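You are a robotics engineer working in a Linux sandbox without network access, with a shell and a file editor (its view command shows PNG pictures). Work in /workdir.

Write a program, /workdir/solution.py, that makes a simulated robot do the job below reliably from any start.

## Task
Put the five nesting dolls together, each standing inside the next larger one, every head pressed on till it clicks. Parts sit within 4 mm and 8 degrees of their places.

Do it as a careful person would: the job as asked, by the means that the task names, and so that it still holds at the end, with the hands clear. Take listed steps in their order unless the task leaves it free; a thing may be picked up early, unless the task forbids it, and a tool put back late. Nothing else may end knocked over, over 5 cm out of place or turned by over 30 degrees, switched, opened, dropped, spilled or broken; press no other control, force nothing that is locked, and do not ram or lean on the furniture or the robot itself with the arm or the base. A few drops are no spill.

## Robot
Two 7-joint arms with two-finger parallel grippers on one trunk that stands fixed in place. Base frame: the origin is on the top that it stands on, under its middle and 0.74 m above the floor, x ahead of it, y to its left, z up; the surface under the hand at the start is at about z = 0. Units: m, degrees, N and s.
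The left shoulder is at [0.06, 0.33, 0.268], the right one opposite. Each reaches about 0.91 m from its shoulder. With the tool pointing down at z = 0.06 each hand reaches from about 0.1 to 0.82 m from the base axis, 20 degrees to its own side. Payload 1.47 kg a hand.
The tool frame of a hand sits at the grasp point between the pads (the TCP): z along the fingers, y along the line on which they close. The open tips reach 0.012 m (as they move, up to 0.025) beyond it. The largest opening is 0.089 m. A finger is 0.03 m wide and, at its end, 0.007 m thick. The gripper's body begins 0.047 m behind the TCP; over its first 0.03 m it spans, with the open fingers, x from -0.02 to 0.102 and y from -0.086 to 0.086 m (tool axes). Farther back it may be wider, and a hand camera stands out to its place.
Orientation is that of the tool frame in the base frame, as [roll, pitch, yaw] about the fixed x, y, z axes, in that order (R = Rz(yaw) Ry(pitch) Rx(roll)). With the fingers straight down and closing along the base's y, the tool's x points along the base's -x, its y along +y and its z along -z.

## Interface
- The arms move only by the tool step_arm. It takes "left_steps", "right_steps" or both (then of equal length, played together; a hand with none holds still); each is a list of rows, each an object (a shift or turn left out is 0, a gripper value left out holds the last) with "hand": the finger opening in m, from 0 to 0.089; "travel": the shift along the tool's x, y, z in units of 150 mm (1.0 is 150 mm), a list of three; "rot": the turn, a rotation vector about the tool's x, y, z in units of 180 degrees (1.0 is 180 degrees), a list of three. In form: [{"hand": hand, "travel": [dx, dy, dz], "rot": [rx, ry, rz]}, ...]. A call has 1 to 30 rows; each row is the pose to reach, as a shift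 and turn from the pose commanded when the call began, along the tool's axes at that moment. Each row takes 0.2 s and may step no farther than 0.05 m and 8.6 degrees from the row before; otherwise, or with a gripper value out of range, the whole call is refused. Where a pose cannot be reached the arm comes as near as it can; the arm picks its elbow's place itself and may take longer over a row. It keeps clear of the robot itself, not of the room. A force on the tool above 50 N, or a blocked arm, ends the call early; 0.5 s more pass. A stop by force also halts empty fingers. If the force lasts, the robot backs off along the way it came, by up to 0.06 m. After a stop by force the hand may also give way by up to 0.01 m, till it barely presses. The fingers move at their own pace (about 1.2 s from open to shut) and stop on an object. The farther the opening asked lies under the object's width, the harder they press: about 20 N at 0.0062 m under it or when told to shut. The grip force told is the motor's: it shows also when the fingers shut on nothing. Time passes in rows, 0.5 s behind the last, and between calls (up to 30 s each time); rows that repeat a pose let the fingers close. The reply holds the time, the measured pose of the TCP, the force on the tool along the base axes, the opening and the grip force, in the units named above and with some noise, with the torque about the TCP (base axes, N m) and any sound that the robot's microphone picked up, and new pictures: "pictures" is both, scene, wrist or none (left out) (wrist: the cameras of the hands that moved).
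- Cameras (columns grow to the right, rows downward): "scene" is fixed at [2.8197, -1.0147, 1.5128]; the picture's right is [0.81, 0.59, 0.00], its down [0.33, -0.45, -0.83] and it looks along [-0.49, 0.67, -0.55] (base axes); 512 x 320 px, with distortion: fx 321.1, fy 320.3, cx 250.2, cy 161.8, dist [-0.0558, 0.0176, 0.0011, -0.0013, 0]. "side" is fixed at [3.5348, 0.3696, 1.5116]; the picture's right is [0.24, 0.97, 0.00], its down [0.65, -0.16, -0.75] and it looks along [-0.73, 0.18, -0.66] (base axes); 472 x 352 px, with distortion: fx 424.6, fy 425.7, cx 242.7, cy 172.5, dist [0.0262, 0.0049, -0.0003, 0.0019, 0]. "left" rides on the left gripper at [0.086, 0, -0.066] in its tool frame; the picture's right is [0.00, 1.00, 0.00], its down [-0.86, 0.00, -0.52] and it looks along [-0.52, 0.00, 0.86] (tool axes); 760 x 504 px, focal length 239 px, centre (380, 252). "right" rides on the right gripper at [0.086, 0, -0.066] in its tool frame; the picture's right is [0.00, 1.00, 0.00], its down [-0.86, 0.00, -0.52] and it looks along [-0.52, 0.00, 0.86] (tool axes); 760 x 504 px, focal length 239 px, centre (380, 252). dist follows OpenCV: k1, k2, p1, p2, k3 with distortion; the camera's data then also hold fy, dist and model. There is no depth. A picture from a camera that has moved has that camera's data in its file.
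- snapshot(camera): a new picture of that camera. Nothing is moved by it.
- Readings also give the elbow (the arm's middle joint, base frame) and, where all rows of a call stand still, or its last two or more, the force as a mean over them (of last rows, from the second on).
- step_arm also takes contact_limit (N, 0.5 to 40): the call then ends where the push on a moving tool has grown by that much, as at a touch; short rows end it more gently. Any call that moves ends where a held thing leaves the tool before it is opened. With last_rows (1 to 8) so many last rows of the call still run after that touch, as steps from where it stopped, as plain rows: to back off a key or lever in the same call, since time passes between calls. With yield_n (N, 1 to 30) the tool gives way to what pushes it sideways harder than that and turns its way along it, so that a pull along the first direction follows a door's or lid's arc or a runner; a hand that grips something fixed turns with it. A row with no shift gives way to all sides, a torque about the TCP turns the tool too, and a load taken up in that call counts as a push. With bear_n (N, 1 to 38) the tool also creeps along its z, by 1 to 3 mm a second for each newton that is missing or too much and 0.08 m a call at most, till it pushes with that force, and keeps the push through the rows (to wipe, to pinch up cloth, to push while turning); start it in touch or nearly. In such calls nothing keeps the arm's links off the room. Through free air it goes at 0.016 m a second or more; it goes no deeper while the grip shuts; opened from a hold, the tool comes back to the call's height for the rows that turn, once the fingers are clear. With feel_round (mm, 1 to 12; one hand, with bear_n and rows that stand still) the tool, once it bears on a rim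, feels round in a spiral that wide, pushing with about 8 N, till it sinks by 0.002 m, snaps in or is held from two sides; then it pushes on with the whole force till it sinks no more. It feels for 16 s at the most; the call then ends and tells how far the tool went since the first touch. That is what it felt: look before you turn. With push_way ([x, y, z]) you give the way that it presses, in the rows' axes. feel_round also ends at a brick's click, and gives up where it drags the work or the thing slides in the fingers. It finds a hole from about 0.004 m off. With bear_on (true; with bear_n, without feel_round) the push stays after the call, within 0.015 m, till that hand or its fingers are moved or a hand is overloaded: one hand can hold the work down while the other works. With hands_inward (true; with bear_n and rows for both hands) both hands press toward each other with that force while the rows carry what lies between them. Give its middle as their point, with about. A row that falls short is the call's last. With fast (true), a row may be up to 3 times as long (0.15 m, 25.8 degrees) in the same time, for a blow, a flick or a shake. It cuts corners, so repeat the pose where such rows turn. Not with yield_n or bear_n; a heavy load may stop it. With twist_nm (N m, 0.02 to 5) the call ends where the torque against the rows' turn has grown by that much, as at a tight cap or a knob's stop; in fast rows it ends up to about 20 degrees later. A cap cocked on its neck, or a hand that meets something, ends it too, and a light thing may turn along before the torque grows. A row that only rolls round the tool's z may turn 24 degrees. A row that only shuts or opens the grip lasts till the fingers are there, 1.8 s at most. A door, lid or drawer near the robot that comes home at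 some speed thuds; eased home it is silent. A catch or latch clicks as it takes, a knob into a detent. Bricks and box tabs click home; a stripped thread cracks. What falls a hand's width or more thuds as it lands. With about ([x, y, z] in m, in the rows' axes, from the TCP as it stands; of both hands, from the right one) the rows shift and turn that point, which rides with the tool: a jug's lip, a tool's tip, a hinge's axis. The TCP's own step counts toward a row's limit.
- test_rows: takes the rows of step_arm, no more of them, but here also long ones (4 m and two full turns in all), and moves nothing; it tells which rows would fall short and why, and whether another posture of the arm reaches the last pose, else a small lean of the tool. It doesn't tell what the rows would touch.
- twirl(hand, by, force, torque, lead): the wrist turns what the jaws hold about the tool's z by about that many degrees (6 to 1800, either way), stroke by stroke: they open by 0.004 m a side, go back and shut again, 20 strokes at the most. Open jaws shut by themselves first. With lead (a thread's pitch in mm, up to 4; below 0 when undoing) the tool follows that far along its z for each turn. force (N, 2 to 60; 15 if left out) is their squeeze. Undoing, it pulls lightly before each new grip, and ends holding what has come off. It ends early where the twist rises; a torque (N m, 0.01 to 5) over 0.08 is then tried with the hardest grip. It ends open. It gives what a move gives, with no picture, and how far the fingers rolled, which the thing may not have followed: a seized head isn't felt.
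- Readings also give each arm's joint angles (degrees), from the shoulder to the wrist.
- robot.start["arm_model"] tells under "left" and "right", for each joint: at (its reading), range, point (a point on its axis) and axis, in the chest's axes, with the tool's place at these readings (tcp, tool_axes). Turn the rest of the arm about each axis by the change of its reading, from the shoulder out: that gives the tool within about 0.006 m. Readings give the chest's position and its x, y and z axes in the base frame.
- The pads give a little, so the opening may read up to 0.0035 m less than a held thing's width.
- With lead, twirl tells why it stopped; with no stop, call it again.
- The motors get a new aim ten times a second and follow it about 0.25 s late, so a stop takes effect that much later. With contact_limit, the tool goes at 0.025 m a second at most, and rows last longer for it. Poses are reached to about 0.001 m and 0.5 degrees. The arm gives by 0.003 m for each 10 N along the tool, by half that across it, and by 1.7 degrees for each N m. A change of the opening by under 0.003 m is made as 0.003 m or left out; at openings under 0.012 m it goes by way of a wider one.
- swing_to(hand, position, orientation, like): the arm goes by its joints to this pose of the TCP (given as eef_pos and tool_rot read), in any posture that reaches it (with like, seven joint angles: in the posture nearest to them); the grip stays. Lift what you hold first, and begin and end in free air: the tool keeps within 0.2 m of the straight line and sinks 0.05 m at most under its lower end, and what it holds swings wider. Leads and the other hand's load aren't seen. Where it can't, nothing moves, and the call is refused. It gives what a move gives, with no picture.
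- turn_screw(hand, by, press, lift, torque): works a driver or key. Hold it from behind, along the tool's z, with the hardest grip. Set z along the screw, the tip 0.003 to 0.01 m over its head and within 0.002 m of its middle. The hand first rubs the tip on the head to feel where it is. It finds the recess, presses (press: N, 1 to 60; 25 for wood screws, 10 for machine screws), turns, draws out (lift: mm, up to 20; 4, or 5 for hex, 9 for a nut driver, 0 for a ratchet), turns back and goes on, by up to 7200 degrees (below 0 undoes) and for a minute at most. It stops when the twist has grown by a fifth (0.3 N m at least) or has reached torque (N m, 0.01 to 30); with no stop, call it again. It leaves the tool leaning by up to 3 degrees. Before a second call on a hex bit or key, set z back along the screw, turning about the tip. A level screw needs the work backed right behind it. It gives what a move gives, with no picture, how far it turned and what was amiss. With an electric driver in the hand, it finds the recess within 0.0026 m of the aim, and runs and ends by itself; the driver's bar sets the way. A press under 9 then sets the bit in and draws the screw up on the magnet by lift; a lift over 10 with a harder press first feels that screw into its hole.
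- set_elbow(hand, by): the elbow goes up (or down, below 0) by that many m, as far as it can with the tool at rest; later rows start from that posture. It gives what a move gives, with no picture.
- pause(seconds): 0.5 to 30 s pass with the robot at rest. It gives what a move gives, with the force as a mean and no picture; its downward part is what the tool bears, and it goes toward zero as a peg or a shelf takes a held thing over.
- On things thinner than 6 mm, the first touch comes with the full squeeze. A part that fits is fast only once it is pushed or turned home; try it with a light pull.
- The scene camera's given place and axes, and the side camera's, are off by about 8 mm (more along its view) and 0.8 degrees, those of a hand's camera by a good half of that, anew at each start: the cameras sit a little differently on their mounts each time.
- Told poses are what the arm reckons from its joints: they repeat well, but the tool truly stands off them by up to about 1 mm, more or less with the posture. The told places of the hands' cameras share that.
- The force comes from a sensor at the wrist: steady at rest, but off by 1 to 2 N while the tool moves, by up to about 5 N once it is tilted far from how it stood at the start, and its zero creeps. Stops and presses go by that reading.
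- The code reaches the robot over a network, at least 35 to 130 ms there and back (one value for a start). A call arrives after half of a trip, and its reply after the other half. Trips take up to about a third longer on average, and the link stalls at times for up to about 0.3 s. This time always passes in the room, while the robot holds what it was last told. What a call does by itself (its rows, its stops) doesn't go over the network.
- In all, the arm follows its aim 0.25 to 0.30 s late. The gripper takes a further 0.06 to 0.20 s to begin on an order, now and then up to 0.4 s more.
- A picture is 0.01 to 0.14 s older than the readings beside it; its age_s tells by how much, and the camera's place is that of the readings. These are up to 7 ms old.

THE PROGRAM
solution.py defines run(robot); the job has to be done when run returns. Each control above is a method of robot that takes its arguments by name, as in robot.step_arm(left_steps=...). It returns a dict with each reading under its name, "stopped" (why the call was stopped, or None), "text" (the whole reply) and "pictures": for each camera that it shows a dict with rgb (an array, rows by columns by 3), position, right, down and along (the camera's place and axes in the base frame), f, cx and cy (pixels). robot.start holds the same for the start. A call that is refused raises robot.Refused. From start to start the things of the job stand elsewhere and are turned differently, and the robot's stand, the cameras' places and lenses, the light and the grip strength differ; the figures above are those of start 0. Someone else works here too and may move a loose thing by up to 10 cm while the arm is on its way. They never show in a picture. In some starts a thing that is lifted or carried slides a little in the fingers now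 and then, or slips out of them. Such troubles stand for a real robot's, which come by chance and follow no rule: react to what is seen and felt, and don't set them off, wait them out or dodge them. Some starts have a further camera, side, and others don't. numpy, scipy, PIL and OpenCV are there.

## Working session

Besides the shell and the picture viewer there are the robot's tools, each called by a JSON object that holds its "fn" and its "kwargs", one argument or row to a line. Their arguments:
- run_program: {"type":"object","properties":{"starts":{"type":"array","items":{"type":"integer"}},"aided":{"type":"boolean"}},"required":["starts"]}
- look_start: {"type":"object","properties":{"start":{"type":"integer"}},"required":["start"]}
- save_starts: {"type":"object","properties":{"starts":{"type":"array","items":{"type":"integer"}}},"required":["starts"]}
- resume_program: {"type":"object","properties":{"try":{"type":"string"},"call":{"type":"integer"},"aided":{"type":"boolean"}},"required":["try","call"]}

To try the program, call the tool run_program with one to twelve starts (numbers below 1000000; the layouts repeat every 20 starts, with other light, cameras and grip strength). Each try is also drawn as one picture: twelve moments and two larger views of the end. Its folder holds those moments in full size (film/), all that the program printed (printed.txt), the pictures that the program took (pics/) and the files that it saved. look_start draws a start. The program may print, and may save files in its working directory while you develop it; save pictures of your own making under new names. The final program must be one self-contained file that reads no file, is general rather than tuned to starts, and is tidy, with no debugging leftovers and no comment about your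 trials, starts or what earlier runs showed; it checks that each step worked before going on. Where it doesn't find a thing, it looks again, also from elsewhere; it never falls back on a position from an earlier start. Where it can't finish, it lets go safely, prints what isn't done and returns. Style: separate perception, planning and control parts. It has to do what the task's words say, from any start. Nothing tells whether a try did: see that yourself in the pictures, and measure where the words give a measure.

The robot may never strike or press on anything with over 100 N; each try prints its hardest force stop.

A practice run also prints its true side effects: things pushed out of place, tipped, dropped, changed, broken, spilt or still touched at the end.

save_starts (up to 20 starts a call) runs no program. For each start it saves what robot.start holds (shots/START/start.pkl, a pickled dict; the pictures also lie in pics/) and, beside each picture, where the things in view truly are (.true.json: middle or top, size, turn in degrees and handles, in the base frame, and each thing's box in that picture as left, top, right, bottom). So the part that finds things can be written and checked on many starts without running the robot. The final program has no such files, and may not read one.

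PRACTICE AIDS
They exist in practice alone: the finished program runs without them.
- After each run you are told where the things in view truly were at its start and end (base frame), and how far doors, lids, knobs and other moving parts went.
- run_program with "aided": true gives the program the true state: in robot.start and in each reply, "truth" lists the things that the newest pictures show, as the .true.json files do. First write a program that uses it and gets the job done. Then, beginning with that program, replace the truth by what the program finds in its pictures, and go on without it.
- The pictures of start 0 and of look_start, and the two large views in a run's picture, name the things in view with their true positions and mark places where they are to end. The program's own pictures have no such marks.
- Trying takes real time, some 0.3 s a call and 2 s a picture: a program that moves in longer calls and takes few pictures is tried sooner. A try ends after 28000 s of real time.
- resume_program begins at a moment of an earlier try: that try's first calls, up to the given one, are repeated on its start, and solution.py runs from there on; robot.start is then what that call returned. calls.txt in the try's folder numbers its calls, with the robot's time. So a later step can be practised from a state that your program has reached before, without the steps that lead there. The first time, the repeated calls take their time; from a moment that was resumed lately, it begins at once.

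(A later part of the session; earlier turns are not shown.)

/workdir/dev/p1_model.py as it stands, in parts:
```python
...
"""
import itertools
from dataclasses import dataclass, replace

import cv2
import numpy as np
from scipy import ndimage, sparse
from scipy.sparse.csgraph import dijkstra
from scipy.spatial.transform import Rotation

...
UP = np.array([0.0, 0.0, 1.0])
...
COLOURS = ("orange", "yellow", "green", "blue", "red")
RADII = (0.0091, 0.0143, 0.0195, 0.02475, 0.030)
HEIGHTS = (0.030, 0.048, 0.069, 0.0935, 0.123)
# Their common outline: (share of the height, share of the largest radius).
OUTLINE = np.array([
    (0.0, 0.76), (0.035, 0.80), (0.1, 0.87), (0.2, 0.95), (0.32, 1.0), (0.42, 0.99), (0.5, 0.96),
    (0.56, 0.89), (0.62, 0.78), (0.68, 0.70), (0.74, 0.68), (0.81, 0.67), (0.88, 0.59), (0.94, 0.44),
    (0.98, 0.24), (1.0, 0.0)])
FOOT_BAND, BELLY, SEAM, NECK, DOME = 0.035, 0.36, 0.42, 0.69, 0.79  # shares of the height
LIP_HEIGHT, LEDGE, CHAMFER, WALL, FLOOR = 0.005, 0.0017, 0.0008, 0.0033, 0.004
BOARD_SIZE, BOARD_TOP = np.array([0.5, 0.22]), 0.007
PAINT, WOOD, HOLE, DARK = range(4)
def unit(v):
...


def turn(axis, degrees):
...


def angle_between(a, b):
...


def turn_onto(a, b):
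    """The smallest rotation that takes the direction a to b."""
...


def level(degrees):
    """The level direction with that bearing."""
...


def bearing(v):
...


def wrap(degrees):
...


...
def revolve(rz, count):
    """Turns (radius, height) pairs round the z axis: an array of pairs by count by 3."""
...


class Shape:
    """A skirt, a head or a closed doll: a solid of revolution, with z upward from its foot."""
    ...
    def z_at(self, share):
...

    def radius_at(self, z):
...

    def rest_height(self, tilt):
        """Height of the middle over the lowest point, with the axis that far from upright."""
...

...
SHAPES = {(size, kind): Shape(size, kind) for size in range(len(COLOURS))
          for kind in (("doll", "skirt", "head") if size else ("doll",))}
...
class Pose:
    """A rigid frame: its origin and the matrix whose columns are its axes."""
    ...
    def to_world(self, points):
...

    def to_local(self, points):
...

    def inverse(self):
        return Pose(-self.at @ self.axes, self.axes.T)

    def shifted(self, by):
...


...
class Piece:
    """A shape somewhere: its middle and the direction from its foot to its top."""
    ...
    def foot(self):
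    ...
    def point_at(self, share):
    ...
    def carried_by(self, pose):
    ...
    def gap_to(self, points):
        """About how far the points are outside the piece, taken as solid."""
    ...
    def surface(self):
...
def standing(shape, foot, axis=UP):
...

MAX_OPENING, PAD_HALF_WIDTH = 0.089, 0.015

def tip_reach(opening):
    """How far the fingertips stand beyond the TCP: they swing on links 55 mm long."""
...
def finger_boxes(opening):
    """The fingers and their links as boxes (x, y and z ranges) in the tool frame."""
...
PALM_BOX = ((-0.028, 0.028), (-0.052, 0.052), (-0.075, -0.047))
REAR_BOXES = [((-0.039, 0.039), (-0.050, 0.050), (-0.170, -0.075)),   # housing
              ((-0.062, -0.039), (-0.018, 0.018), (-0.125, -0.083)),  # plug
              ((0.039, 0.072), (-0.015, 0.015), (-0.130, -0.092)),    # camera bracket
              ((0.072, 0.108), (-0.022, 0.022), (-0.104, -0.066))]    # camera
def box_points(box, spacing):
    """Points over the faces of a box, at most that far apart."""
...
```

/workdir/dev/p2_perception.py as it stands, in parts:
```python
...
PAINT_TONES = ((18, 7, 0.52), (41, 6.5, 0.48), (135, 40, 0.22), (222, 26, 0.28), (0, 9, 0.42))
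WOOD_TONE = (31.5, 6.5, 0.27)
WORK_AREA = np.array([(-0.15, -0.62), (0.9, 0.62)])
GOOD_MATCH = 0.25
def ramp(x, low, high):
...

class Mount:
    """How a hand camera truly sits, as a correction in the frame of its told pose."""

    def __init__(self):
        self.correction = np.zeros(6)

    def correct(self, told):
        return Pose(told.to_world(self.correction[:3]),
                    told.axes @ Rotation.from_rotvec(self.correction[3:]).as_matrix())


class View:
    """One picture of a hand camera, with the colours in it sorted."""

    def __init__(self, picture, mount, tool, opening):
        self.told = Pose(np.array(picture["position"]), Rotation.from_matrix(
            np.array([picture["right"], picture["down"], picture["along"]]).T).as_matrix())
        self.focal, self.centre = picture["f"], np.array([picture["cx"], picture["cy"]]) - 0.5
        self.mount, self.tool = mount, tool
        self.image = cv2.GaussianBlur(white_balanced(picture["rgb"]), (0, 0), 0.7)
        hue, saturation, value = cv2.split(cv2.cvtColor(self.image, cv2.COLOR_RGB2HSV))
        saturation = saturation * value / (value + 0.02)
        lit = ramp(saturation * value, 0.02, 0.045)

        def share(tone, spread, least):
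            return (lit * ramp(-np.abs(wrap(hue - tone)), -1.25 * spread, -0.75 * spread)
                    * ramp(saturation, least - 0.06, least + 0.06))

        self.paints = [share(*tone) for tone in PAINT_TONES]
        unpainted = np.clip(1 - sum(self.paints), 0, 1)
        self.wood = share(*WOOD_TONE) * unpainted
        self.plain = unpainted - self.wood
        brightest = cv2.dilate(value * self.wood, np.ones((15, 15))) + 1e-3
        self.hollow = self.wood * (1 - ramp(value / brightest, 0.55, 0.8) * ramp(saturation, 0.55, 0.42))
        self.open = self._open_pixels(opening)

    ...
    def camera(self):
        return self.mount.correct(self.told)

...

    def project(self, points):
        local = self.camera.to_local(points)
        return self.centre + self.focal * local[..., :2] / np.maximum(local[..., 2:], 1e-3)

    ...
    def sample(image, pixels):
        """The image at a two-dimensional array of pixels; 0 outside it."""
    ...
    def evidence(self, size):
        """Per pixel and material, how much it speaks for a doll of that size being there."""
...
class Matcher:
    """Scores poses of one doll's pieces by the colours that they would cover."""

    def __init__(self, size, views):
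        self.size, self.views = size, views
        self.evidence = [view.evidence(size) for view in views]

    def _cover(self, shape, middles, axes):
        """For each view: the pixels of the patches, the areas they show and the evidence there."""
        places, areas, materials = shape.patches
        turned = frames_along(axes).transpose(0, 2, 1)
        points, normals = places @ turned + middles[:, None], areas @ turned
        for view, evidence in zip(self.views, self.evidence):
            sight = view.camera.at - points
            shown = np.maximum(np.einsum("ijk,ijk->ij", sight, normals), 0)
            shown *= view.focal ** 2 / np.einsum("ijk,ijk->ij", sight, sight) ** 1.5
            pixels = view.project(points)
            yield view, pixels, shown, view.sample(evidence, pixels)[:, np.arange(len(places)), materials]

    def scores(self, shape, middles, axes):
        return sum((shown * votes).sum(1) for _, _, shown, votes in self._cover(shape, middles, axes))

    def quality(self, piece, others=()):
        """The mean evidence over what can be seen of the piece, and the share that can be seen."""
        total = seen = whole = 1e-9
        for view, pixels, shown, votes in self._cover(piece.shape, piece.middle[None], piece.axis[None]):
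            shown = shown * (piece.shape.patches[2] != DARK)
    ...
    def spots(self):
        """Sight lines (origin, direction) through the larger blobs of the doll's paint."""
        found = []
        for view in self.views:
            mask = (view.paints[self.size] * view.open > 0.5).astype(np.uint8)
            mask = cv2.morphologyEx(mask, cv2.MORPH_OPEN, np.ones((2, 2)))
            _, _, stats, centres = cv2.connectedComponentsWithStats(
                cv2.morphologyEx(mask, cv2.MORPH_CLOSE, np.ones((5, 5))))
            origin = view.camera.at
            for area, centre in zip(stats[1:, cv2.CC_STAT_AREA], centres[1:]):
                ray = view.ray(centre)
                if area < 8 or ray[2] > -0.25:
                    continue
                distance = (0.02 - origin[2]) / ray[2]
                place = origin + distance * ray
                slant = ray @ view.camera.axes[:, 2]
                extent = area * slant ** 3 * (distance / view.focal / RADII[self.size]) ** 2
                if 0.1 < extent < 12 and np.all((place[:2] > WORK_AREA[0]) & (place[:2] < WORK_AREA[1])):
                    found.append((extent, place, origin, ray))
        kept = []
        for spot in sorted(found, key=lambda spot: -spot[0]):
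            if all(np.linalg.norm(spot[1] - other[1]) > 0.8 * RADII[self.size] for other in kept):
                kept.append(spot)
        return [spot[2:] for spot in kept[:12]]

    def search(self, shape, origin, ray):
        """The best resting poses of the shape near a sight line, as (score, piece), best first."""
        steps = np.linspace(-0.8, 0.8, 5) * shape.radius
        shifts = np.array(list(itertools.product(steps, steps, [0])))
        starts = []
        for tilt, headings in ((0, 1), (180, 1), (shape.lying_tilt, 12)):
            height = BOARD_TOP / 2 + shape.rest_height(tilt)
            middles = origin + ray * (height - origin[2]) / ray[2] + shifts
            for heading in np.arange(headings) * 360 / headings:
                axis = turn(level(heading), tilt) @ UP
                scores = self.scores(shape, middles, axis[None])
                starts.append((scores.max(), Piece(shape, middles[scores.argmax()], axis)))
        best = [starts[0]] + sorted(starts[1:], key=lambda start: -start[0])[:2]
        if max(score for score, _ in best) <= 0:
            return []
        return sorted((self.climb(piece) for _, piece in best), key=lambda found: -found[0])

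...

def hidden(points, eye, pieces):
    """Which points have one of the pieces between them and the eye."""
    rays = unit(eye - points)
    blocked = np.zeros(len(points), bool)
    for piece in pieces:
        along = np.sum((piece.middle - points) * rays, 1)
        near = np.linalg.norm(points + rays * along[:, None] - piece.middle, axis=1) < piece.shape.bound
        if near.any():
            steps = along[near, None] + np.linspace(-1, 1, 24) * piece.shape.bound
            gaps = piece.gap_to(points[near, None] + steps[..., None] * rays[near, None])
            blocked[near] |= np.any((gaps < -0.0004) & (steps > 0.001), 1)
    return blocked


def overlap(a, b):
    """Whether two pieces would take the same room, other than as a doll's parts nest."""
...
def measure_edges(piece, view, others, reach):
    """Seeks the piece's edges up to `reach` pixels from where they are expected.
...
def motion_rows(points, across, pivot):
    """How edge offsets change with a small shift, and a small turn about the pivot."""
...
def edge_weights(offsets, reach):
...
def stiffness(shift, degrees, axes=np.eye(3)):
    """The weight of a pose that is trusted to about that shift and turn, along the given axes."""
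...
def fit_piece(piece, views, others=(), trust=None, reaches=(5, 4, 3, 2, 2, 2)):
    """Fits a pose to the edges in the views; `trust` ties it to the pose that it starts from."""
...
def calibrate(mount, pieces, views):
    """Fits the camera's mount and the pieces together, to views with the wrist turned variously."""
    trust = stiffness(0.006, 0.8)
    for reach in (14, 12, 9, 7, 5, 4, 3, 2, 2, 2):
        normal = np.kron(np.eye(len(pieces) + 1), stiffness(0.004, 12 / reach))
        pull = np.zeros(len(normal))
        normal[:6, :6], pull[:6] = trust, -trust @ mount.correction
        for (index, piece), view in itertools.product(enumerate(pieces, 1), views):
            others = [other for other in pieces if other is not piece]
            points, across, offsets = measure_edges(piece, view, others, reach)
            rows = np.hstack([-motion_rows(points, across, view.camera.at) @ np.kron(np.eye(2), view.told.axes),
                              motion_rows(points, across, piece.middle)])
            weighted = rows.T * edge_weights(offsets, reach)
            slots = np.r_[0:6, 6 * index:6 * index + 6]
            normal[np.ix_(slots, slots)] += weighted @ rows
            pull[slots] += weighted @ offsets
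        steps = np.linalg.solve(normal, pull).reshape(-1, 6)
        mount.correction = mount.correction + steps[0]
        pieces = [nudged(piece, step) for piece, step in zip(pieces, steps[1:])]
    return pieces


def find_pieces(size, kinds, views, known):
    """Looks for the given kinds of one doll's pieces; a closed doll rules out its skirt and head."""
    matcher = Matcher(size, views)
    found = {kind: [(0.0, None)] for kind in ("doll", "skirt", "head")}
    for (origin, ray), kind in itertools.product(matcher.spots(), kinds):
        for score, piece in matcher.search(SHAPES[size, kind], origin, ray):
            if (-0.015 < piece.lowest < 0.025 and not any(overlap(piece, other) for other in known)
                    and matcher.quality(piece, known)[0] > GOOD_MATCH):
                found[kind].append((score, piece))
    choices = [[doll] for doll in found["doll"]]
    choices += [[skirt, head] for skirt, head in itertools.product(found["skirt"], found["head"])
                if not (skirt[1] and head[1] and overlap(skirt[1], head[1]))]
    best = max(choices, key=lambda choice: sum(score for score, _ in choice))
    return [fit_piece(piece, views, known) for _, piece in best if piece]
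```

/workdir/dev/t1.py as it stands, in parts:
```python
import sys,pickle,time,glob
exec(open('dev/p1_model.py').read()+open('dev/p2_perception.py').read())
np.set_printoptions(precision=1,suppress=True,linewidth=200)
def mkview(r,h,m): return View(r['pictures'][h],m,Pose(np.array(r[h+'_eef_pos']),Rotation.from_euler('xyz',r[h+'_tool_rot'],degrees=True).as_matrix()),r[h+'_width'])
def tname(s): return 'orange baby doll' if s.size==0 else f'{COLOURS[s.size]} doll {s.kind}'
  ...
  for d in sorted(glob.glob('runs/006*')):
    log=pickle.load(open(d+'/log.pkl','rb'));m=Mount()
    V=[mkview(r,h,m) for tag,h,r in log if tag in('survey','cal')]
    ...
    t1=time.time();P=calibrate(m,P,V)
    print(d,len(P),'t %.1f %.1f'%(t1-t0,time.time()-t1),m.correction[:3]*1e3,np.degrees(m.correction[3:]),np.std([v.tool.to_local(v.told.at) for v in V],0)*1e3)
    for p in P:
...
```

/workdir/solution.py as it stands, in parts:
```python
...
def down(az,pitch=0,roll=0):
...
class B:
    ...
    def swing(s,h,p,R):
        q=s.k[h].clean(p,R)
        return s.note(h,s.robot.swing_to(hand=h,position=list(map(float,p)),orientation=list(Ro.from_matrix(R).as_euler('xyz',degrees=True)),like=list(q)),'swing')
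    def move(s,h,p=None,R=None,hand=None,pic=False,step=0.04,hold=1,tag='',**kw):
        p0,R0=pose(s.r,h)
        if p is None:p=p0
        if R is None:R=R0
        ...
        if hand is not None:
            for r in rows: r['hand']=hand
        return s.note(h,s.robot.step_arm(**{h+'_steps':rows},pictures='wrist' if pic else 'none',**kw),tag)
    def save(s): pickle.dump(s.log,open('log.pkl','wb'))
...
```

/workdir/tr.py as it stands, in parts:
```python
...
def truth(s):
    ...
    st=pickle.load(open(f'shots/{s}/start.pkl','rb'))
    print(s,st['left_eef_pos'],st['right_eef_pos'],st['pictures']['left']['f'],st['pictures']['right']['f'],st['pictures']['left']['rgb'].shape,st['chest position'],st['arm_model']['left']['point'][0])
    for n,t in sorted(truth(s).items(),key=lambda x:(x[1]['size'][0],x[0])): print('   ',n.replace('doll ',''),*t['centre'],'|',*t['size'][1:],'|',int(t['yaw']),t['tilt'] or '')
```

```bash
cd /workdir; python3 - <<'E'
s=open('dev/p2_perception.py').read()
a=s.index('class Mount:');b=s.index('        self.image = cv2')
s=s[:a]+'''class Mount:
    """How a hand camera sits in the tool frame: its told pose, and a correction along its own axes."""

    def __init__(self, picture, tool):
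        axes = np.array([picture["right"], picture["down"], picture["along"]]).T
        self.told = Pose(tool.to_local(picture["position"]), Rotation.from_matrix(tool.axes.T @ axes).as_matrix())
        self.correction, self.pose = np.zeros(6), self.told

    def correct(self, step):
        self.correction = self.correction + step
        self.pose = self.told.then(Pose(self.correction[:3], Rotation.from_rotvec(self.correction[3:]).as_matrix()))


class View:
    """One picture of a hand camera, with the colours in it sorted."""

    def __init__(self, picture, mount, tool, opening):
        self.focal, self.centre = picture["f"], np.array([picture["cx"], picture["cy"]]) - 0.5
        self.mount, self.tool = mount, tool
'''+s[b:]
s=s.replace("return self.mount.correct(self.told)","return self.tool.then(self.mount.pose)")
s=s.replace("view.told.axes","view.camera.axes").replace("mount.correction = mount.correction + steps[0]","mount.correct(steps[0])")
open('dev/p2_perception.py','w').write(s)
s=open('dev/p1_model.py').read()
s=s.replace('''    def inverse(self):''','''    def then(self, local):
        return Pose(self.to_world(local.at), self.axes @ local.axes)

    def inverse(self):''')
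open('dev/p1_model.py','w').write(s)
s=open('dev/t1.py').read()
s=s.replace("def mkview(r,h,m): return View(r['pictures'][h],m,Pose(np.array(r[h+'_eef_pos']),Rotation.from_euler('xyz',r[h+'_tool_rot'],degrees=True).as_matrix()),r[h+'_width'])","def tp(r,h): return Pose(np.array(r[h+'_eef_pos']),Rotation.from_euler('xyz',r[h+'_tool_rot'],degrees=True).as_matrix())\ndef mkview(r,h,m): return View(r['pictures'][h],m,tp(r,h),r[h+'_width'])\ndef mkmount(r,h): return Mount(r['pictures'][h],tp(r,h))").replace("m=Mount()","m=mkmount(log[2][2],log[2][1])").replace(",np.std([v.tool.to_local(v.told.at) for v in V],0)*1e3","")
open('dev/t1.py','w').write(s)
E
python3 dev/t1.py
cat > dev/shapefit.py <<'E'
# groups: list of [piece, views, others]; fits OUTLINE radii, RADII, HEIGHTS, LEDGE.. with poses marginalised
def getp(): return np.r_[OUTLINE[:-1,1]*0.02,RADII,HEIGHTS,LEDGE,CHAMFER,WALL,LIP_HEIGHT,SEAM*0.1]
def setp(x):
    global RADII,HEIGHTS,LEDGE,CHAMFER,WALL,LIP_HEIGHT,SEAM
    n=len(OUTLINE)-1;OUTLINE[:-1,1]=x[:n]/0.02;RADII=tuple(x[n:n+5]);HEIGHTS=tuple(x[n+5:n+10]);LEDGE,CHAMFER,WALL,LIP_HEIGHT,SEAM=x[n+10:];SEAM*=10
def shapefit(groups,iters=5):
    x0=getp();x=x0.copy();n=len(OUTLINE)-1
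    sig=np.r_[np.full(n,1e-3),np.full(5,0.2e-4),np.full(5,0.5e-4),np.full(5,5e-4)]
    for it in range(iters):
        setp(x);S={k:Shape(*k) for k in SHAPES};D={k:[] for k in S}
        for j in range(len(x)):
            y=x.copy();y[j]+=1e-6;setp(y)
            for k in S:
                o=Shape(*k).outline
                D[k].append((o-S[k].outline)/1e-6 if o.shape==S[k].outline.shape else 0*S[k].outline)
        setp(x);N=np.diag(sig**-2);b=-N@(x-x0);res=[]
        for g in groups:
            p=g[0];k=(p.shape.size,p.shape.kind);p=g[0]=fit_piece(Piece(S[k],p.middle,p.axis),g[1],g[2],reaches=(3,2,2))
            out=S[k].outline;Dk=np.array(D[k]);J=[];o=[]
            for v in g[1]:
                P,A,off=measure_edges(p,v,g[2],2)
                if not len(P):continue
                d=P-p.foot;z=d@p.axis;rad=d-z[:,None]*p.axis;r=np.linalg.norm(rad,axis=1);q=np.stack([r,z],1)
                e=np.diff(out,axis=0);t=np.clip(np.einsum('ijk,jk->ij',q[:,None]-out[:-1],e)/np.maximum((e*e).sum(1),1e-16),0,1)
                i=np.linalg.norm(out[:-1]+t[...,None]*e-q[:,None],axis=2).argmin(1);t=t[np.arange(len(i)),i][None,:,None]
                dq=Dk[:,i]*(1-t)+Dk[:,i+1]*t
                J.append(np.hstack([motion_rows(P,A,p.middle),(dq[...,0]*np.sum(A*unit(rad),1)+dq[...,1]*(A@p.axis)).T]));o.append(off)
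            if not J:continue
            J=np.vstack(J);o=np.concatenate(o);w=edge_weights(o,2);H=(J.T*w)@J;h=(J.T*w)@o;H[:6,:6]+=stiffness(0.01,20)
            K=H[6:,:6]@np.linalg.inv(H[:6,:6]);N+=H[6:,6:]-K@H[:6,6:];b+=h[6:]-K@h[:6];res.append(o)
        x=x+np.linalg.solve(N,b);print(it,np.mean(np.abs(np.concatenate(res))).round(3),len(np.concatenate(res)))
    setp(x);print([(float(a),round(float(c),3)) for a,c in OUTLINE],np.round(np.array(RADII)*1e3,2).tolist(),np.round(np.array(HEIGHTS)*1e3,2).tolist(),np.round(x[-5:]*1e3,2).tolist())
E
sed -i 's/(0.32, 1.0), (0.42, 0.99), (0.5, 0.96),/(0.3, 1.0), (0.38, 1.0), (0.45, 0.98), (0.51, 0.95),/' dev/p1_model.py
cat > dev/t2.py <<'E'
exec(open('dev/t1.py').read().split("if __name__")[0]);exec(open('dev/shapefit.py').read())
cal=pickle.load(open('dev/cal.pkl','rb'));G=[]
for d in cal:
    log=pickle.load(open(d+'/log.pkl','rb'));m=mkmount(log[2][2],log[2][1]);m.correct(cal[d][0])
    V=[mkview(r,h,m) for tag,h,r in log if tag=='cal'];P=[Piece(SHAPES[k],a,b) for k,a,b in cal[d][1]]
    G+=[[p,V,[q for q in P if q is not p]] for p in P]
shapefit(G)
E
python3 dev/t2.py
```

```text
runs/006_start0 9 t 3.2 1.3 [4.1 0.3 2.2] [-0.1  0.2 -0. ]
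runs/006_start14 9 t 3.0 1.4 [ 1.7  2.4 -2.6] [ 0.1  0.  -0.5]
runs/006_start15 9 t 3.5 1.4 [-4.7 -2.6  0.3] [ 0.  -0.5  0.2]
runs/006_start19 9 t 3.2 1.4 [4.4 3.3 4.8] [ 0.2  0.  -0.1]
   orange doll [0.6 0.  2. ] 4.1 0 low 8.5 q 0.94
runs/006_start7 9 t 3.5 1.3 [2.4 1.2 0.9] [0.1 0.4 0.4]
runs/006_start9 9 t 3.3 1.4 [-2.8  3.2 -5.1] [-0.2  0.   0.2]
   green head [ 4.9  0.6 -7.3] 111.6 13 low 1.7 q 0.33
0 0.476 30590
1 0.444 30814
2 0.437 31121
3 0.434 31314
4 0.431 31618
[(0.0, 0.761), (0.035, 0.791), (0.1, 0.888), (0.2, 0.961), (0.3, 0.968), (0.38, 1.0), (0.45, 0.993), (0.51, 0.97), (0.56, 0.905), (0.62, 0.784), (0.68, 0.713), (0.74, 0.694), (0.81, 0.689), (0.88, 0.606), (0.94, 0.449), (0.98, 0.255), (1.0, 0.0)] [9.19, 14.34, 19.46, 24.71, 30.01] [30.01, 47.95, 68.99, 93.51, 123.01] [1.27, 1.9, 3.28, 5.24, 41.95]
```

```bash
cd /workdir; python3 - <<'E'
import re
s=open('dev/p1_model.py').read()
a=s.index('OUTLINE = np.array([');b=s.index('BOARD_SIZE')
s=s[:a]+'''OUTLINE = np.array([
    (0.0, 0.76), (0.035, 0.80), (0.1, 0.885), (0.2, 0.96), (0.3, 0.99), (0.38, 1.0), (0.45, 0.993),
    (0.51, 0.968), (0.56, 0.905), (0.62, 0.785), (0.68, 0.712), (0.74, 0.695), (0.81, 0.687),
    (0.88, 0.606), (0.94, 0.45), (0.98, 0.255), (1.0, 0.0)])
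FOOT_BAND, BELLY, SEAM, NECK, DOME = 0.035, 0.37, 0.42, 0.685, 0.78  # shares of the height
LIP_HEIGHT, LEDGE, CHAMFER, WALL, FLOOR = 0.0051, 0.0015, 0.0013, 0.0033, 0.004
'''+s[b:]
s=s.replace('''import itertools
from dataclasses import dataclass, replace
''','''import copy
import functools
import itertools
from dataclasses import dataclass
''').replace('''from scipy import ndimage, sparse
from scipy.sparse.csgraph import dijkstra
''','''from scipy import ndimage, optimize
''')
s=s.replace('''MAX_OPENING, PAD''','''def seated(shape, skirt):
    """Where a head, or the next smaller doll, belongs on or in the skirt."""
    height = skirt.shape.z_at(SEAM) if shape.kind == "head" else FLOOR
    return standing(shape, skirt.foot + skirt.axis * height, skirt.axis)


def board_depth(board, points):
    """How far the points lie inside the board's edge, seen from above; negative outside."""
    return np.min(BOARD_SIZE / 2 - np.abs(board.to_local(points)[..., :2]), -1)


def ground_height(board, points):
    return BOARD_TOP * (board_depth(board, points) > 0)


MAX_OPENING, PAD''')
s+='''@functools.lru_cache(maxsize=None)
def _hand_points(millimetres):
    return np.vstack([box_points(box, 0.008) for box in finger_boxes(millimetres / 1000)]
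                     + [box_points(box, 0.015) for box in [PALM_BOX, *REAR_BOXES]])


def hand_points(opening):
    """Points over the whole hand, in the tool frame."""
    return _hand_points(round(opening * 1000))


WRIST_BACK = 0.247  # from the TCP back to the wrist's middle
WRIST_POINTS = revolve(np.array([(0.045, -0.19), (0.085, -0.205), (0.12, -0.22)]), 36).reshape(-1, 3)


def tool_down(heading):
    """Tool axes with the fingers straight down and the camera toward that bearing."""
    return turn(UP, heading) @ np.diag([1.0, -1.0, -1.0])


def lean_of(pose):
    """The rotation vector (degrees) that leans a tool from straight down to this pose."""
    return unit(np.cross(-UP, pose.axes[:, 2])) * angle_between(-UP, pose.axes[:, 2])


def heading_of(pose):
    return bearing(turn(lean_of(pose), -1) @ pose.axes[:, 0])


def wrist_of(pose):
    return pose.at - WRIST_BACK * pose.axes[:, 2]


'''
open('dev/p1_model.py','w').write(s)

s=open('dev/p2_perception.py').read()
s=s.replace("WOOD_TONE = (31.5, 6.5, 0.27)","WOOD_TONE, CREAM_TONE, BOARD_TONE = (31.5, 6.5, 0.27), (39, 8, 0.2), (20, 16, 0.18)")
s=s.replace("self.wood = share(*WOOD_TONE) * unpainted","self.wood = np.maximum(share(*WOOD_TONE), share(*CREAM_TONE)) * unpainted")
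s=s.replace('''        self.open = self._open''','''        self.board = self.plain * (share(*BOARD_TONE) - ramp(saturation, 0.2, 0.12) * ramp(value, 0.2, 0.4))
        self.open = self._open''')
s=s.replace('''    def project(self, points):''','''    def around(self, piece):
        """The same view with the piece blanked out."""
        view = copy.copy(self)
        view.open = self.open.copy()
        hull = cv2.convexHull(self.project(piece.surface()).astype(np.int32))
        cv2.fillConvexPoly(view.open, hull, 0)
        cv2.polylines(view.open, [hull], True, 0, 5)
        return view

    def project(self, points):''')
s=s.replace('''    """Scores poses of one doll's pieces by the colours that they would cover."""

    def __init__(self, size, views):
        self.size, self.views = size, views
        self.evidence = [view.evidence(size) for view in views]
''','''    """Scores poses of one doll's pieces by the colours that they would cover."""

    def __init__(self, size, views):
        self.size, self.views, self.cup = size, views, None
        self.evidence = [view.evidence(size) for view in views]

    def within(self, skirt):
        """A matcher for what is in that skirt, and so partly hidden by its wall."""
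        matcher = copy.copy(self)
        matcher.cup = skirt
        return matcher

    def _over_the_rim(self, points, sight):
        mouth = self.cup.foot + self.cup.axis * self.cup.shape.height
        below = (mouth - points) @ self.cup.axis
        crossing = points + sight * (below / np.maximum(sight @ self.cup.axis, 1e-6))[..., None]
        return (below < 0) | (np.linalg.norm(crossing - mouth, axis=-1) < self.cup.shape.radius - WALL)
''')
s=s.replace('''            pixels = view.project(points)
            yield''','''            if self.cup:
                shown *= self._over_the_rim(points, sight)
            pixels = view.project(points)
            yield''')
a=s.index('    def search(');b=s.index('def hidden(')
s=s[:a]+'''    def search(self, shape, origin, ray, ground):
        """Likely poses of the shape near a sight line, resting at about that height."""
        steps = np.linspace(-0.8, 0.8, 5) * shape.radius
        shifts = np.array(list(itertools.product(steps, steps, [0])))
        starts = []
        for tilt, headings in ((0, 1), (180, 1), (shape.lying_tilt, 12)):
            middles = origin + ray * (ground + shape.rest_height(tilt) - origin[2]) / ray[2] + shifts
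            for heading in np.arange(headings) * 360 / headings:
                axis = turn(level(heading), tilt) @ UP
                scores = self.scores(shape, middles, axis[None])
                starts.append((scores.max(), Piece(shape, middles[scores.argmax()], axis)))
        best = [starts[0]] + sorted(starts[1:], key=lambda start: -start[0])[:3]
        return [self.climb(piece) for score, piece in best if score > 0]

    def climb(self, piece, reach=0.3):
        """Improves a pose by a shrinking random search; reach is in radii and in radians."""
        random = np.random.default_rng(0)
        shape, middle, axis = piece.shape, piece.middle, piece.axis
        for spread in reach * 0.78 ** np.arange(9):
            middles = middle + random.normal(0, spread * shape.radius, (48, 3)) * (0.7, 0.7, 0.4)
            axes = unit(axis + random.normal(0, spread, (48, 3)))
            middles[0], axes[0] = middle, axis
            best = np.argsort(-self.scores(shape, middles, axes))[:5]
            middle, axis = middles[best].mean(0), unit(axes[best].mean(0))
        return Piece(shape, middle, axis)

    def score(self, piece):
        return self.scores(piece.shape, piece.middle[None], piece.axis[None])[0]


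'''+s[b:]
s=s[:s.index('def find_pieces(')]+'''def find_board(views):
    """The pose of the work board, a brown rectangle on the pale table, or None."""
    cell, half = 0.004, 72
    x, y = np.meshgrid(*(np.arange(low, high, cell) for low, high in WORK_AREA.T), indexing="ij")
    plane = np.dstack([x, y, np.full_like(x, BOARD_TOP)])
    votes = seen = 0
    for view in views:
        pixels = view.project(plane)
        votes += view.sample(view.board * view.open, pixels)
        seen += view.sample(view.open, pixels)
    votes /= np.maximum(seen, 1)
    around = plane[:2 * half + 1, :2 * half + 1] - plane[half, half]

    def pattern(heading, shift=(0, 0)):
        depth = board_depth(Pose(np.r_[shift, 0], turn(UP, heading)), around)
        return np.tanh(depth / cell) * np.exp(-(depth / 0.02) ** 2)

    matches = [cv2.filter2D(votes, -1, pattern(heading), borderType=cv2.BORDER_CONSTANT)
               for heading in range(0, 180, 3)]
    step, i, j = np.unravel_index(np.argmax(matches), np.shape(matches))
    window = np.pad(votes, half)[i:i + 2 * half + 1, j:j + 2 * half + 1]
    best = optimize.minimize(lambda v: -np.sum(window * pattern(3 * step + v[2], v[:2] * cell)),
                             np.zeros(3), method="Powell", options={"xtol": 0.02})
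    if -best.fun < 0.15 * np.abs(pattern(0)).sum():
        return None
    return Pose(plane[i, j] + np.r_[best.x[:2] * cell, 0], turn(UP, 3 * step + best.x[2]))


def candidates(matcher, shape, known, guesses=()):
    """The poses at which the views show the shape, as (score, piece): on the ground or in a skirt."""
    tries = [(matcher, None, matcher.climb(guess, 0.15)) for guess in guesses]
    spots = matcher.spots()
    for origin, ray in spots:
        tries += [(matcher, None, piece) for piece in matcher.search(shape, origin, ray, BOARD_TOP / 2)]
    for skirt in known:
        if skirt.shape.kind != "skirt" or skirt.shape.size <= shape.size:
            continue
        inside = matcher.within(skirt)
        mouth = skirt.foot + skirt.axis * skirt.shape.height
        if any(np.linalg.norm(np.cross(mouth - origin, ray)) < 1.5 * skirt.shape.radius for origin, ray in spots):
            pieces = [inside.climb(standing(shape, skirt.foot + FLOOR * skirt.axis, skirt.axis), 0.1),
                      *inside.search(shape, skirt.middle, -UP, skirt.lowest + FLOOR),
                      *inside.search(shape, skirt.middle, -UP, skirt.highest - shape.radius / 2)]
            tries += [(inside, skirt, piece) for piece in pieces]
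    found = []
    for judge, cup, piece in tries:
        others = [other for other in known if other is not cup]
        if (piece.lowest > -0.012 and not any(overlap(piece, other) for other in others)
                and not (cup and pierces_wall(piece, cup)) and judge.quality(piece, others)[0] > GOOD_MATCH):
            found.append((judge.score(piece), piece))
    return found


def pierces_wall(piece, skirt):
    """Whether the piece would be partly inside the skirt and partly beside it."""
    points = piece.surface()
    beside = ((points - skirt.foot) @ skirt.axis < skirt.shape.height - 0.004) & (skirt.gap_to(points) > 0.002)
    return overlap(piece, skirt) and beside.mean() > 0.05


def best_of(found):
    return max(found, key=lambda candidate: candidate[0], default=(0, None))[1]


class World:
    """What is known of the table: the board and the pieces that aren't shut away or in the hand."""

    def __init__(self, board):
        self.board, self.pieces = board, {}
        self.closed = 0  # the largest doll that is closed, with all smaller ones in it

    def expected(self):
        return [shape for (size, kind), shape in SHAPES.items()
                if (size == self.closed if kind == "doll" else size > self.closed)]

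    def besides(self, *shapes):
        return [piece for shape, piece in self.pieces.items() if shape not in shapes]

    def record(self, *pieces):
        self.pieces.update({piece.shape: piece for piece in pieces})

    def record_closed(self, skirt):
        self.closed = skirt.shape.size
        self.pieces = {shape: piece for shape, piece in self.pieces.items() if shape.size > self.closed}
        self.record(standing(SHAPES[self.closed, "doll"], skirt.foot))

    def find_all(self, views, held=None):
        """Finds the pieces anew, the large ones first; returns the shapes that weren't seen."""
        before, self.pieces = self.pieces, {}
        for size in reversed(range(len(COLOURS))):
            if size < self.closed:
                break
            matcher, known = Matcher(size, views), self.besides()

            def seek(kind):
                shape = SHAPES[size, kind]
                guesses = [before[shape]] if shape in before else []
                return [] if shape is held else candidates(matcher, shape, known, guesses)

            if size > self.closed:
                found = self._best_halves(matcher, seek("skirt"), seek("head"), held)
            else:
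                found = sorted(seek("doll"), key=lambda candidate: -candidate[0])[:1]
                if size and held is not SHAPES[size, "doll"]:
                    found = self._whole_or_apart(found, self._best_halves(matcher, seek("skirt"), seek("head"), held))
            self.record(*(fit_piece(piece, views, known) for _, piece in found))
        return [shape for shape in self.expected() if shape not in self.pieces and shape is not held]

    @staticmethod
    def _best_halves(matcher, skirts, heads, held):
        """The skirt and head that explain the most: apart, or the head loose on the skirt."""
        skirts, heads = (sorted(found, key=lambda candidate: -candidate[0])[:14] for found in (skirts, heads))
        choices = [[], *([one] for one in skirts + heads)]
        choices += [[skirt, head] for skirt in skirts for head in heads if not overlap(skirt[1], head[1])]
        head_shape = SHAPES[matcher.size, "head"]
        for score, skirt in skirts if held is not head_shape else ():
            head = matcher.climb(seated(head_shape, skirt), 0.2)
            if skirt.tilt < 10 and matcher.quality(head)[0] > 2 * GOOD_MATCH:
                choices.append([(score / 2, skirt), (matcher.score(head), head)])
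        return max(choices, key=lambda choice: sum(score for score, _ in choice))

    def _whole_or_apart(self, whole, halves):
        """Reopens the count if a closed doll is seen to have come apart."""
        if len(halves) == 2:
            (skirt_score, skirt), (head_score, head) = halves
            apart = np.linalg.norm(head.middle - skirt.middle) > 0.7 * skirt.shape.full_height
            if apart and skirt_score + head_score > 1.4 * sum(score for score, _ in whole):
                self.closed -= 1
                return halves
        return whole

    def find_one(self, shape, views):
        """Finds one piece anew in close views, and refines its neighbours; None if it isn't in them."""
        others = self.besides(shape)
        guesses = [self.pieces[shape]] if shape in self.pieces else []
        piece = best_of(candidates(Matcher(shape.size, views), shape, others, guesses))
        if piece:
            piece = fit_piece(piece, views, others)
            self.record(piece)
        return piece

    def displaced(self, views):
        """The shapes whose recorded places are well in view and don't show them."""
        gone = []
        for shape, piece in self.pieces.items():
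            quality, share = Matcher(shape.size, views).quality(piece, self.besides(shape))
            if share > 0.4 and quality < 0.05:
                gone.append(shape)
        return gone

    def holds_doll(self, skirt):
        """Whether the closed doll stands down on the floor of that skirt."""
        doll = self.pieces.get(SHAPES[self.closed, "doll"])
        if doll is None:
            return False
        off = doll.point_at(DOME) - seated(doll.shape, skirt).point_at(DOME)
        return (abs(off @ skirt.axis) < 0.003 and np.linalg.norm(off) < 0.0055
                and angle_between(doll.axis, skirt.axis) < 25)


'''
open('dev/p2_perception.py','w').write(s)
E
cat > dev/p3_planning.py <<'E'
# ======================================================================================
# Planning
# ======================================================================================

MAX_LEAN, MAX_TWIST = 56, 150   # degrees: of the tool from straight down, of the wrist from its middle
WRIST_SPAN = (0.13, 0.715)      # level distance from the shoulder
EASY_SPAN = (0.22, 0.68)
FINGER_PLAY = 0.007             # between each open finger and the piece
MIN_CLEARANCE, AMPLE_CLEARANCE = 0.003, 0.015


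@dataclass(frozen=True, eq=False)
class Grip:
    """How a piece sits between the pads: its pose in the tool frame and its width there."""
    load: Piece
    width: float
    cost: float = 0.0

    @property
    def opening(self):
        return min(self.width + 2 * FINGER_PLAY, MAX_OPENING)


def make_grip(shape, share, pitch, depth, aside, cost=0.0):
    """A grip at that share of the height: `depth` inside the tips, `aside` from the pads' middle."""
    width = 2 * shape.radius_at(shape.z_at(share))
    axis = turn((0, 1, 0), pitch) @ -UP
    contact = np.array([aside, 0, tip_reach(width) - depth])
    return Grip(standing(shape, contact - axis * shape.z_at(share), axis), width, cost)


def straight_grip(shape):
    """The grip along a piece's axis: round the belly of a skirt, else round the dome."""
    if shape.kind == "skirt":
        return make_grip(shape, BELLY, 0, 0.008, 0)
    return make_grip(shape, DOME, 0, max((DOME - NECK) * shape.full_height, 0.0035), 0)


def slanted_grips(shape):
    """Grips across a piece's axis, for turning it over; one list for each pitch, the surest first."""
    share = DOME if shape.kind == "head" else BELLY
    for pitch, sign in itertools.product((15, 30, 40, 50, 60, 70, 80, 90, 110, 130, 150), (1, -1)):
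        grips = []
        for depth, aside in itertools.product((0.012, 0.008, 0.0055, 0.004), (0, 0.005, -0.005, 0.0095, -0.0095)):
            margin = min(depth, PAD_HALF_WIDTH - abs(aside))
            grip = make_grip(shape, share, sign * pitch, depth, aside, 0.002 / margin + 5 * abs(aside))
            x, _, z = grip.load.point_at(NECK - 0.06)
            if share == BELLY or abs(x) > PAD_HALF_WIDTH or z > tip_reach(grip.width):
                grips.append(grip)
        yield sorted(grips, key=lambda grip: grip.cost)


def tool_poses(load, piece, count=24):
    """The tool poses, all round the piece's axis, at which the load coincides with the piece."""
    across = unit(np.cross(UP, piece.axis)) if 5 < piece.tilt < 175 else unit(np.cross(piece.axis, level(0)))
    closing = unit(np.array([0, 1, 0]) - load.axis[1] * load.axis)
    first = (np.stack([across, piece.axis, np.cross(across, piece.axis)], 1)
             @ np.stack([closing, load.axis, np.cross(closing, load.axis)]))
    turns = (turn(piece.axis, spin) @ first for spin in np.arange(count) * 360 / count)
    return [Pose(piece.middle - axes @ load.middle, axes) for axes in turns]


def aligned(pose, load, goal):
    """The pose nearest to the given one that brings the load's foot to the goal's, upright."""
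    axis = pose.axes @ load.axis
    axes = turn_onto(axis, goal.axis) @ pose.axes if angle_between(axis, goal.axis) > 3 else pose.axes
    return Pose(goal.foot - axes @ load.foot, axes)


def backed_off(pose, grip):
    """The pose drawn back along the fingers until they are clear of the piece."""
    return pose.shifted(-pose.axes[:, 2] * (tip_reach(grip.opening) - grip.load.surface()[:, 2].min() + 0.008))


class Planner:
    """Poses and ways for one arm among the given pieces."""

    CELL = 0.004

    def __init__(self, shoulder, shoulders, board, pieces):
        self.shoulder, self.shoulders, self.board, self.pieces = shoulder, shoulders, board, pieces
        # The robot's own upright parts: (x, y), radius, lowest and highest z.
        self.pillars = [((0, 0), 0.055, 0, 0.045), ((0.03, 0), 0.04, 0.06, 0.12), ((0, 0), 0.03, 0, 1)]
        for base in shoulders:
            self.pillars += [(base[:2], 0.065, 0, 0.19), (base[:2], 0.085, 0.19, 0.34)]

    # ----- single poses

    def twist(self, pose):
        return wrap(heading_of(pose) - bearing(wrist_of(pose) - self.shoulder))

    def strain(self, pose):
        """How awkward a pose is for the arm; infinite where it is out of the question."""
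        span = np.linalg.norm((wrist_of(pose) - self.shoulder)[:2])
        lean, twist = np.linalg.norm(lean_of(pose)), abs(self.twist(pose))
        if lean > MAX_LEAN or twist > MAX_TWIST or not WRIST_SPAN[0] < span < WRIST_SPAN[1]:
            return np.inf
        crowding = max(0, 0.14 - self.pillar_gap(wrist_of(pose)[None]))
        return (0.5 * (twist / MAX_TWIST) ** 2 + 0.5 * (lean / MAX_LEAN) ** 2 + 10 * crowding
                + 10 * max(0, EASY_SPAN[0] - span, span - EASY_SPAN[1]))

    def pillar_gap(self, points):
        return min(np.max([np.linalg.norm(points[:, :2] - at, axis=1) - radius,
                           low - points[:, 2], points[:, 2] - high], 0).min()
                   for at, radius, low, high in self.pillars)

    def piece_gap(self, points):
        return min((piece.gap_to(points).min() for piece in self.pieces), default=1.0)

    def cost(self, pose, opening):
        """Strain plus the lack of room round the hand; infinite where it would touch anything."""
        strain = self.strain(pose)
        if strain == np.inf:
            return strain
        hand = pose.to_world(hand_points(opening))
        points = np.vstack([hand, pose.to_world(WRIST_POINTS)])
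        if np.min(points[:, 2] - BOARD_TOP * (board_depth(self.board, points) > -0.003)) < 0.0015:
            return np.inf
        clearance = min(self.piece_gap(points), (self.pillar_gap(hand) + 0.004) / 2)
        return np.inf if clearance < MIN_CLEARANCE else strain + 2 * max(0, 1 - clearance / AMPLE_CLEARANCE) ** 2

    def poses_for(self, grip, piece):
        """The possible tool poses that have the piece in that grip, as (cost, pose), best first."""
        rated = [(self.cost(pose, grip.opening), pose) for pose in tool_poses(grip.load, piece)
                 if piece.tilt < 45 or abs(pose.axes[2, 1]) < 0.3]
        return sorted((entry for entry in rated if entry[0] < np.inf), key=lambda entry: entry[0])

    # ----- setting down

    def stands_firm(self, skirt):
        """Whether the skirt stands flat, clear of the board's edge, so that it can be pressed on."""
        return skirt.tilt < 5 and skirt.lowest < 0.011 and abs(board_depth(self.board, skirt.foot)) > 0.8 * skirt.shape.radius

    def free_spots(self, shape, near, room):
        """Places on the board for the shape, with about that much room round them, best first."""
        limits = BOARD_SIZE / 2 - shape.radius - 0.006
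        grid = itertools.product(np.linspace(-limits[0], limits[0], 41), np.linspace(-limits[1], limits[1], 15), [0])
        spots = self.board.to_world(np.array(list(grid)))
        gaps = np.full(len(spots), 1.0)
        for piece in self.pieces:
            distances = np.linalg.norm(spots[:, None, :2] - piece.surface()[:, :2], axis=2)
            gaps = np.minimum(gaps, distances.min(1) - shape.radius)
        costs = np.linalg.norm((spots - near)[:, :2], axis=1) + 5 * np.maximum(0, room - gaps)
        costs += 5 * np.maximum(0, 0.2 - np.linalg.norm(spots[:, :2], axis=1))
        for shoulder in self.shoulders:
            costs += 5 * np.maximum(0, 0.25 - np.linalg.norm((spots - shoulder)[:, :2], axis=1))
        chosen = []
        for index in np.argsort(costs):
            if gaps[index] > 0.012 and all(np.linalg.norm(spots[index] - spot) > 0.03 for spot in chosen):
                chosen.append(spots[index])
        return chosen[:8]

    def placements(self, grip, spots, tilt=0):
        """Ways to set the load down at one of the spots, as (cost, pose, goal), best first."""
        shape, found = grip.load.shape, []
        for rank, spot in enumerate(spots):
            for heading in range(0, 360, 45) if tilt else [0]:
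                goal = Piece(shape, spot + UP * shape.rest_height(tilt), turn(level(heading), tilt) @ UP)
                if self.piece_gap(goal.surface()) > 0.008:
                    found += [(cost + 0.2 * rank, pose, goal) for cost, pose in self.poses_for(grip, goal)]
            if len(found) > 8:
                break
        return sorted(found, key=lambda entry: entry[0])

    def relocations(self, piece, near):
        """Ways to stand the piece on a free spot, or else to turn it nearer to that.

        Yields (grip, grasp poses, placements), the most direct first.
        """
        shape = piece.shape
        grip = straight_grip(shape)
        yield grip, self.poses_for(grip, piece), self.placements(grip, self.free_spots(shape, near, 0.025))
        graspable = []
        for grips in slanted_grips(shape):
            if abs(angle_between(grips[0].load.axis, -UP) - piece.tilt) < MAX_LEAN:
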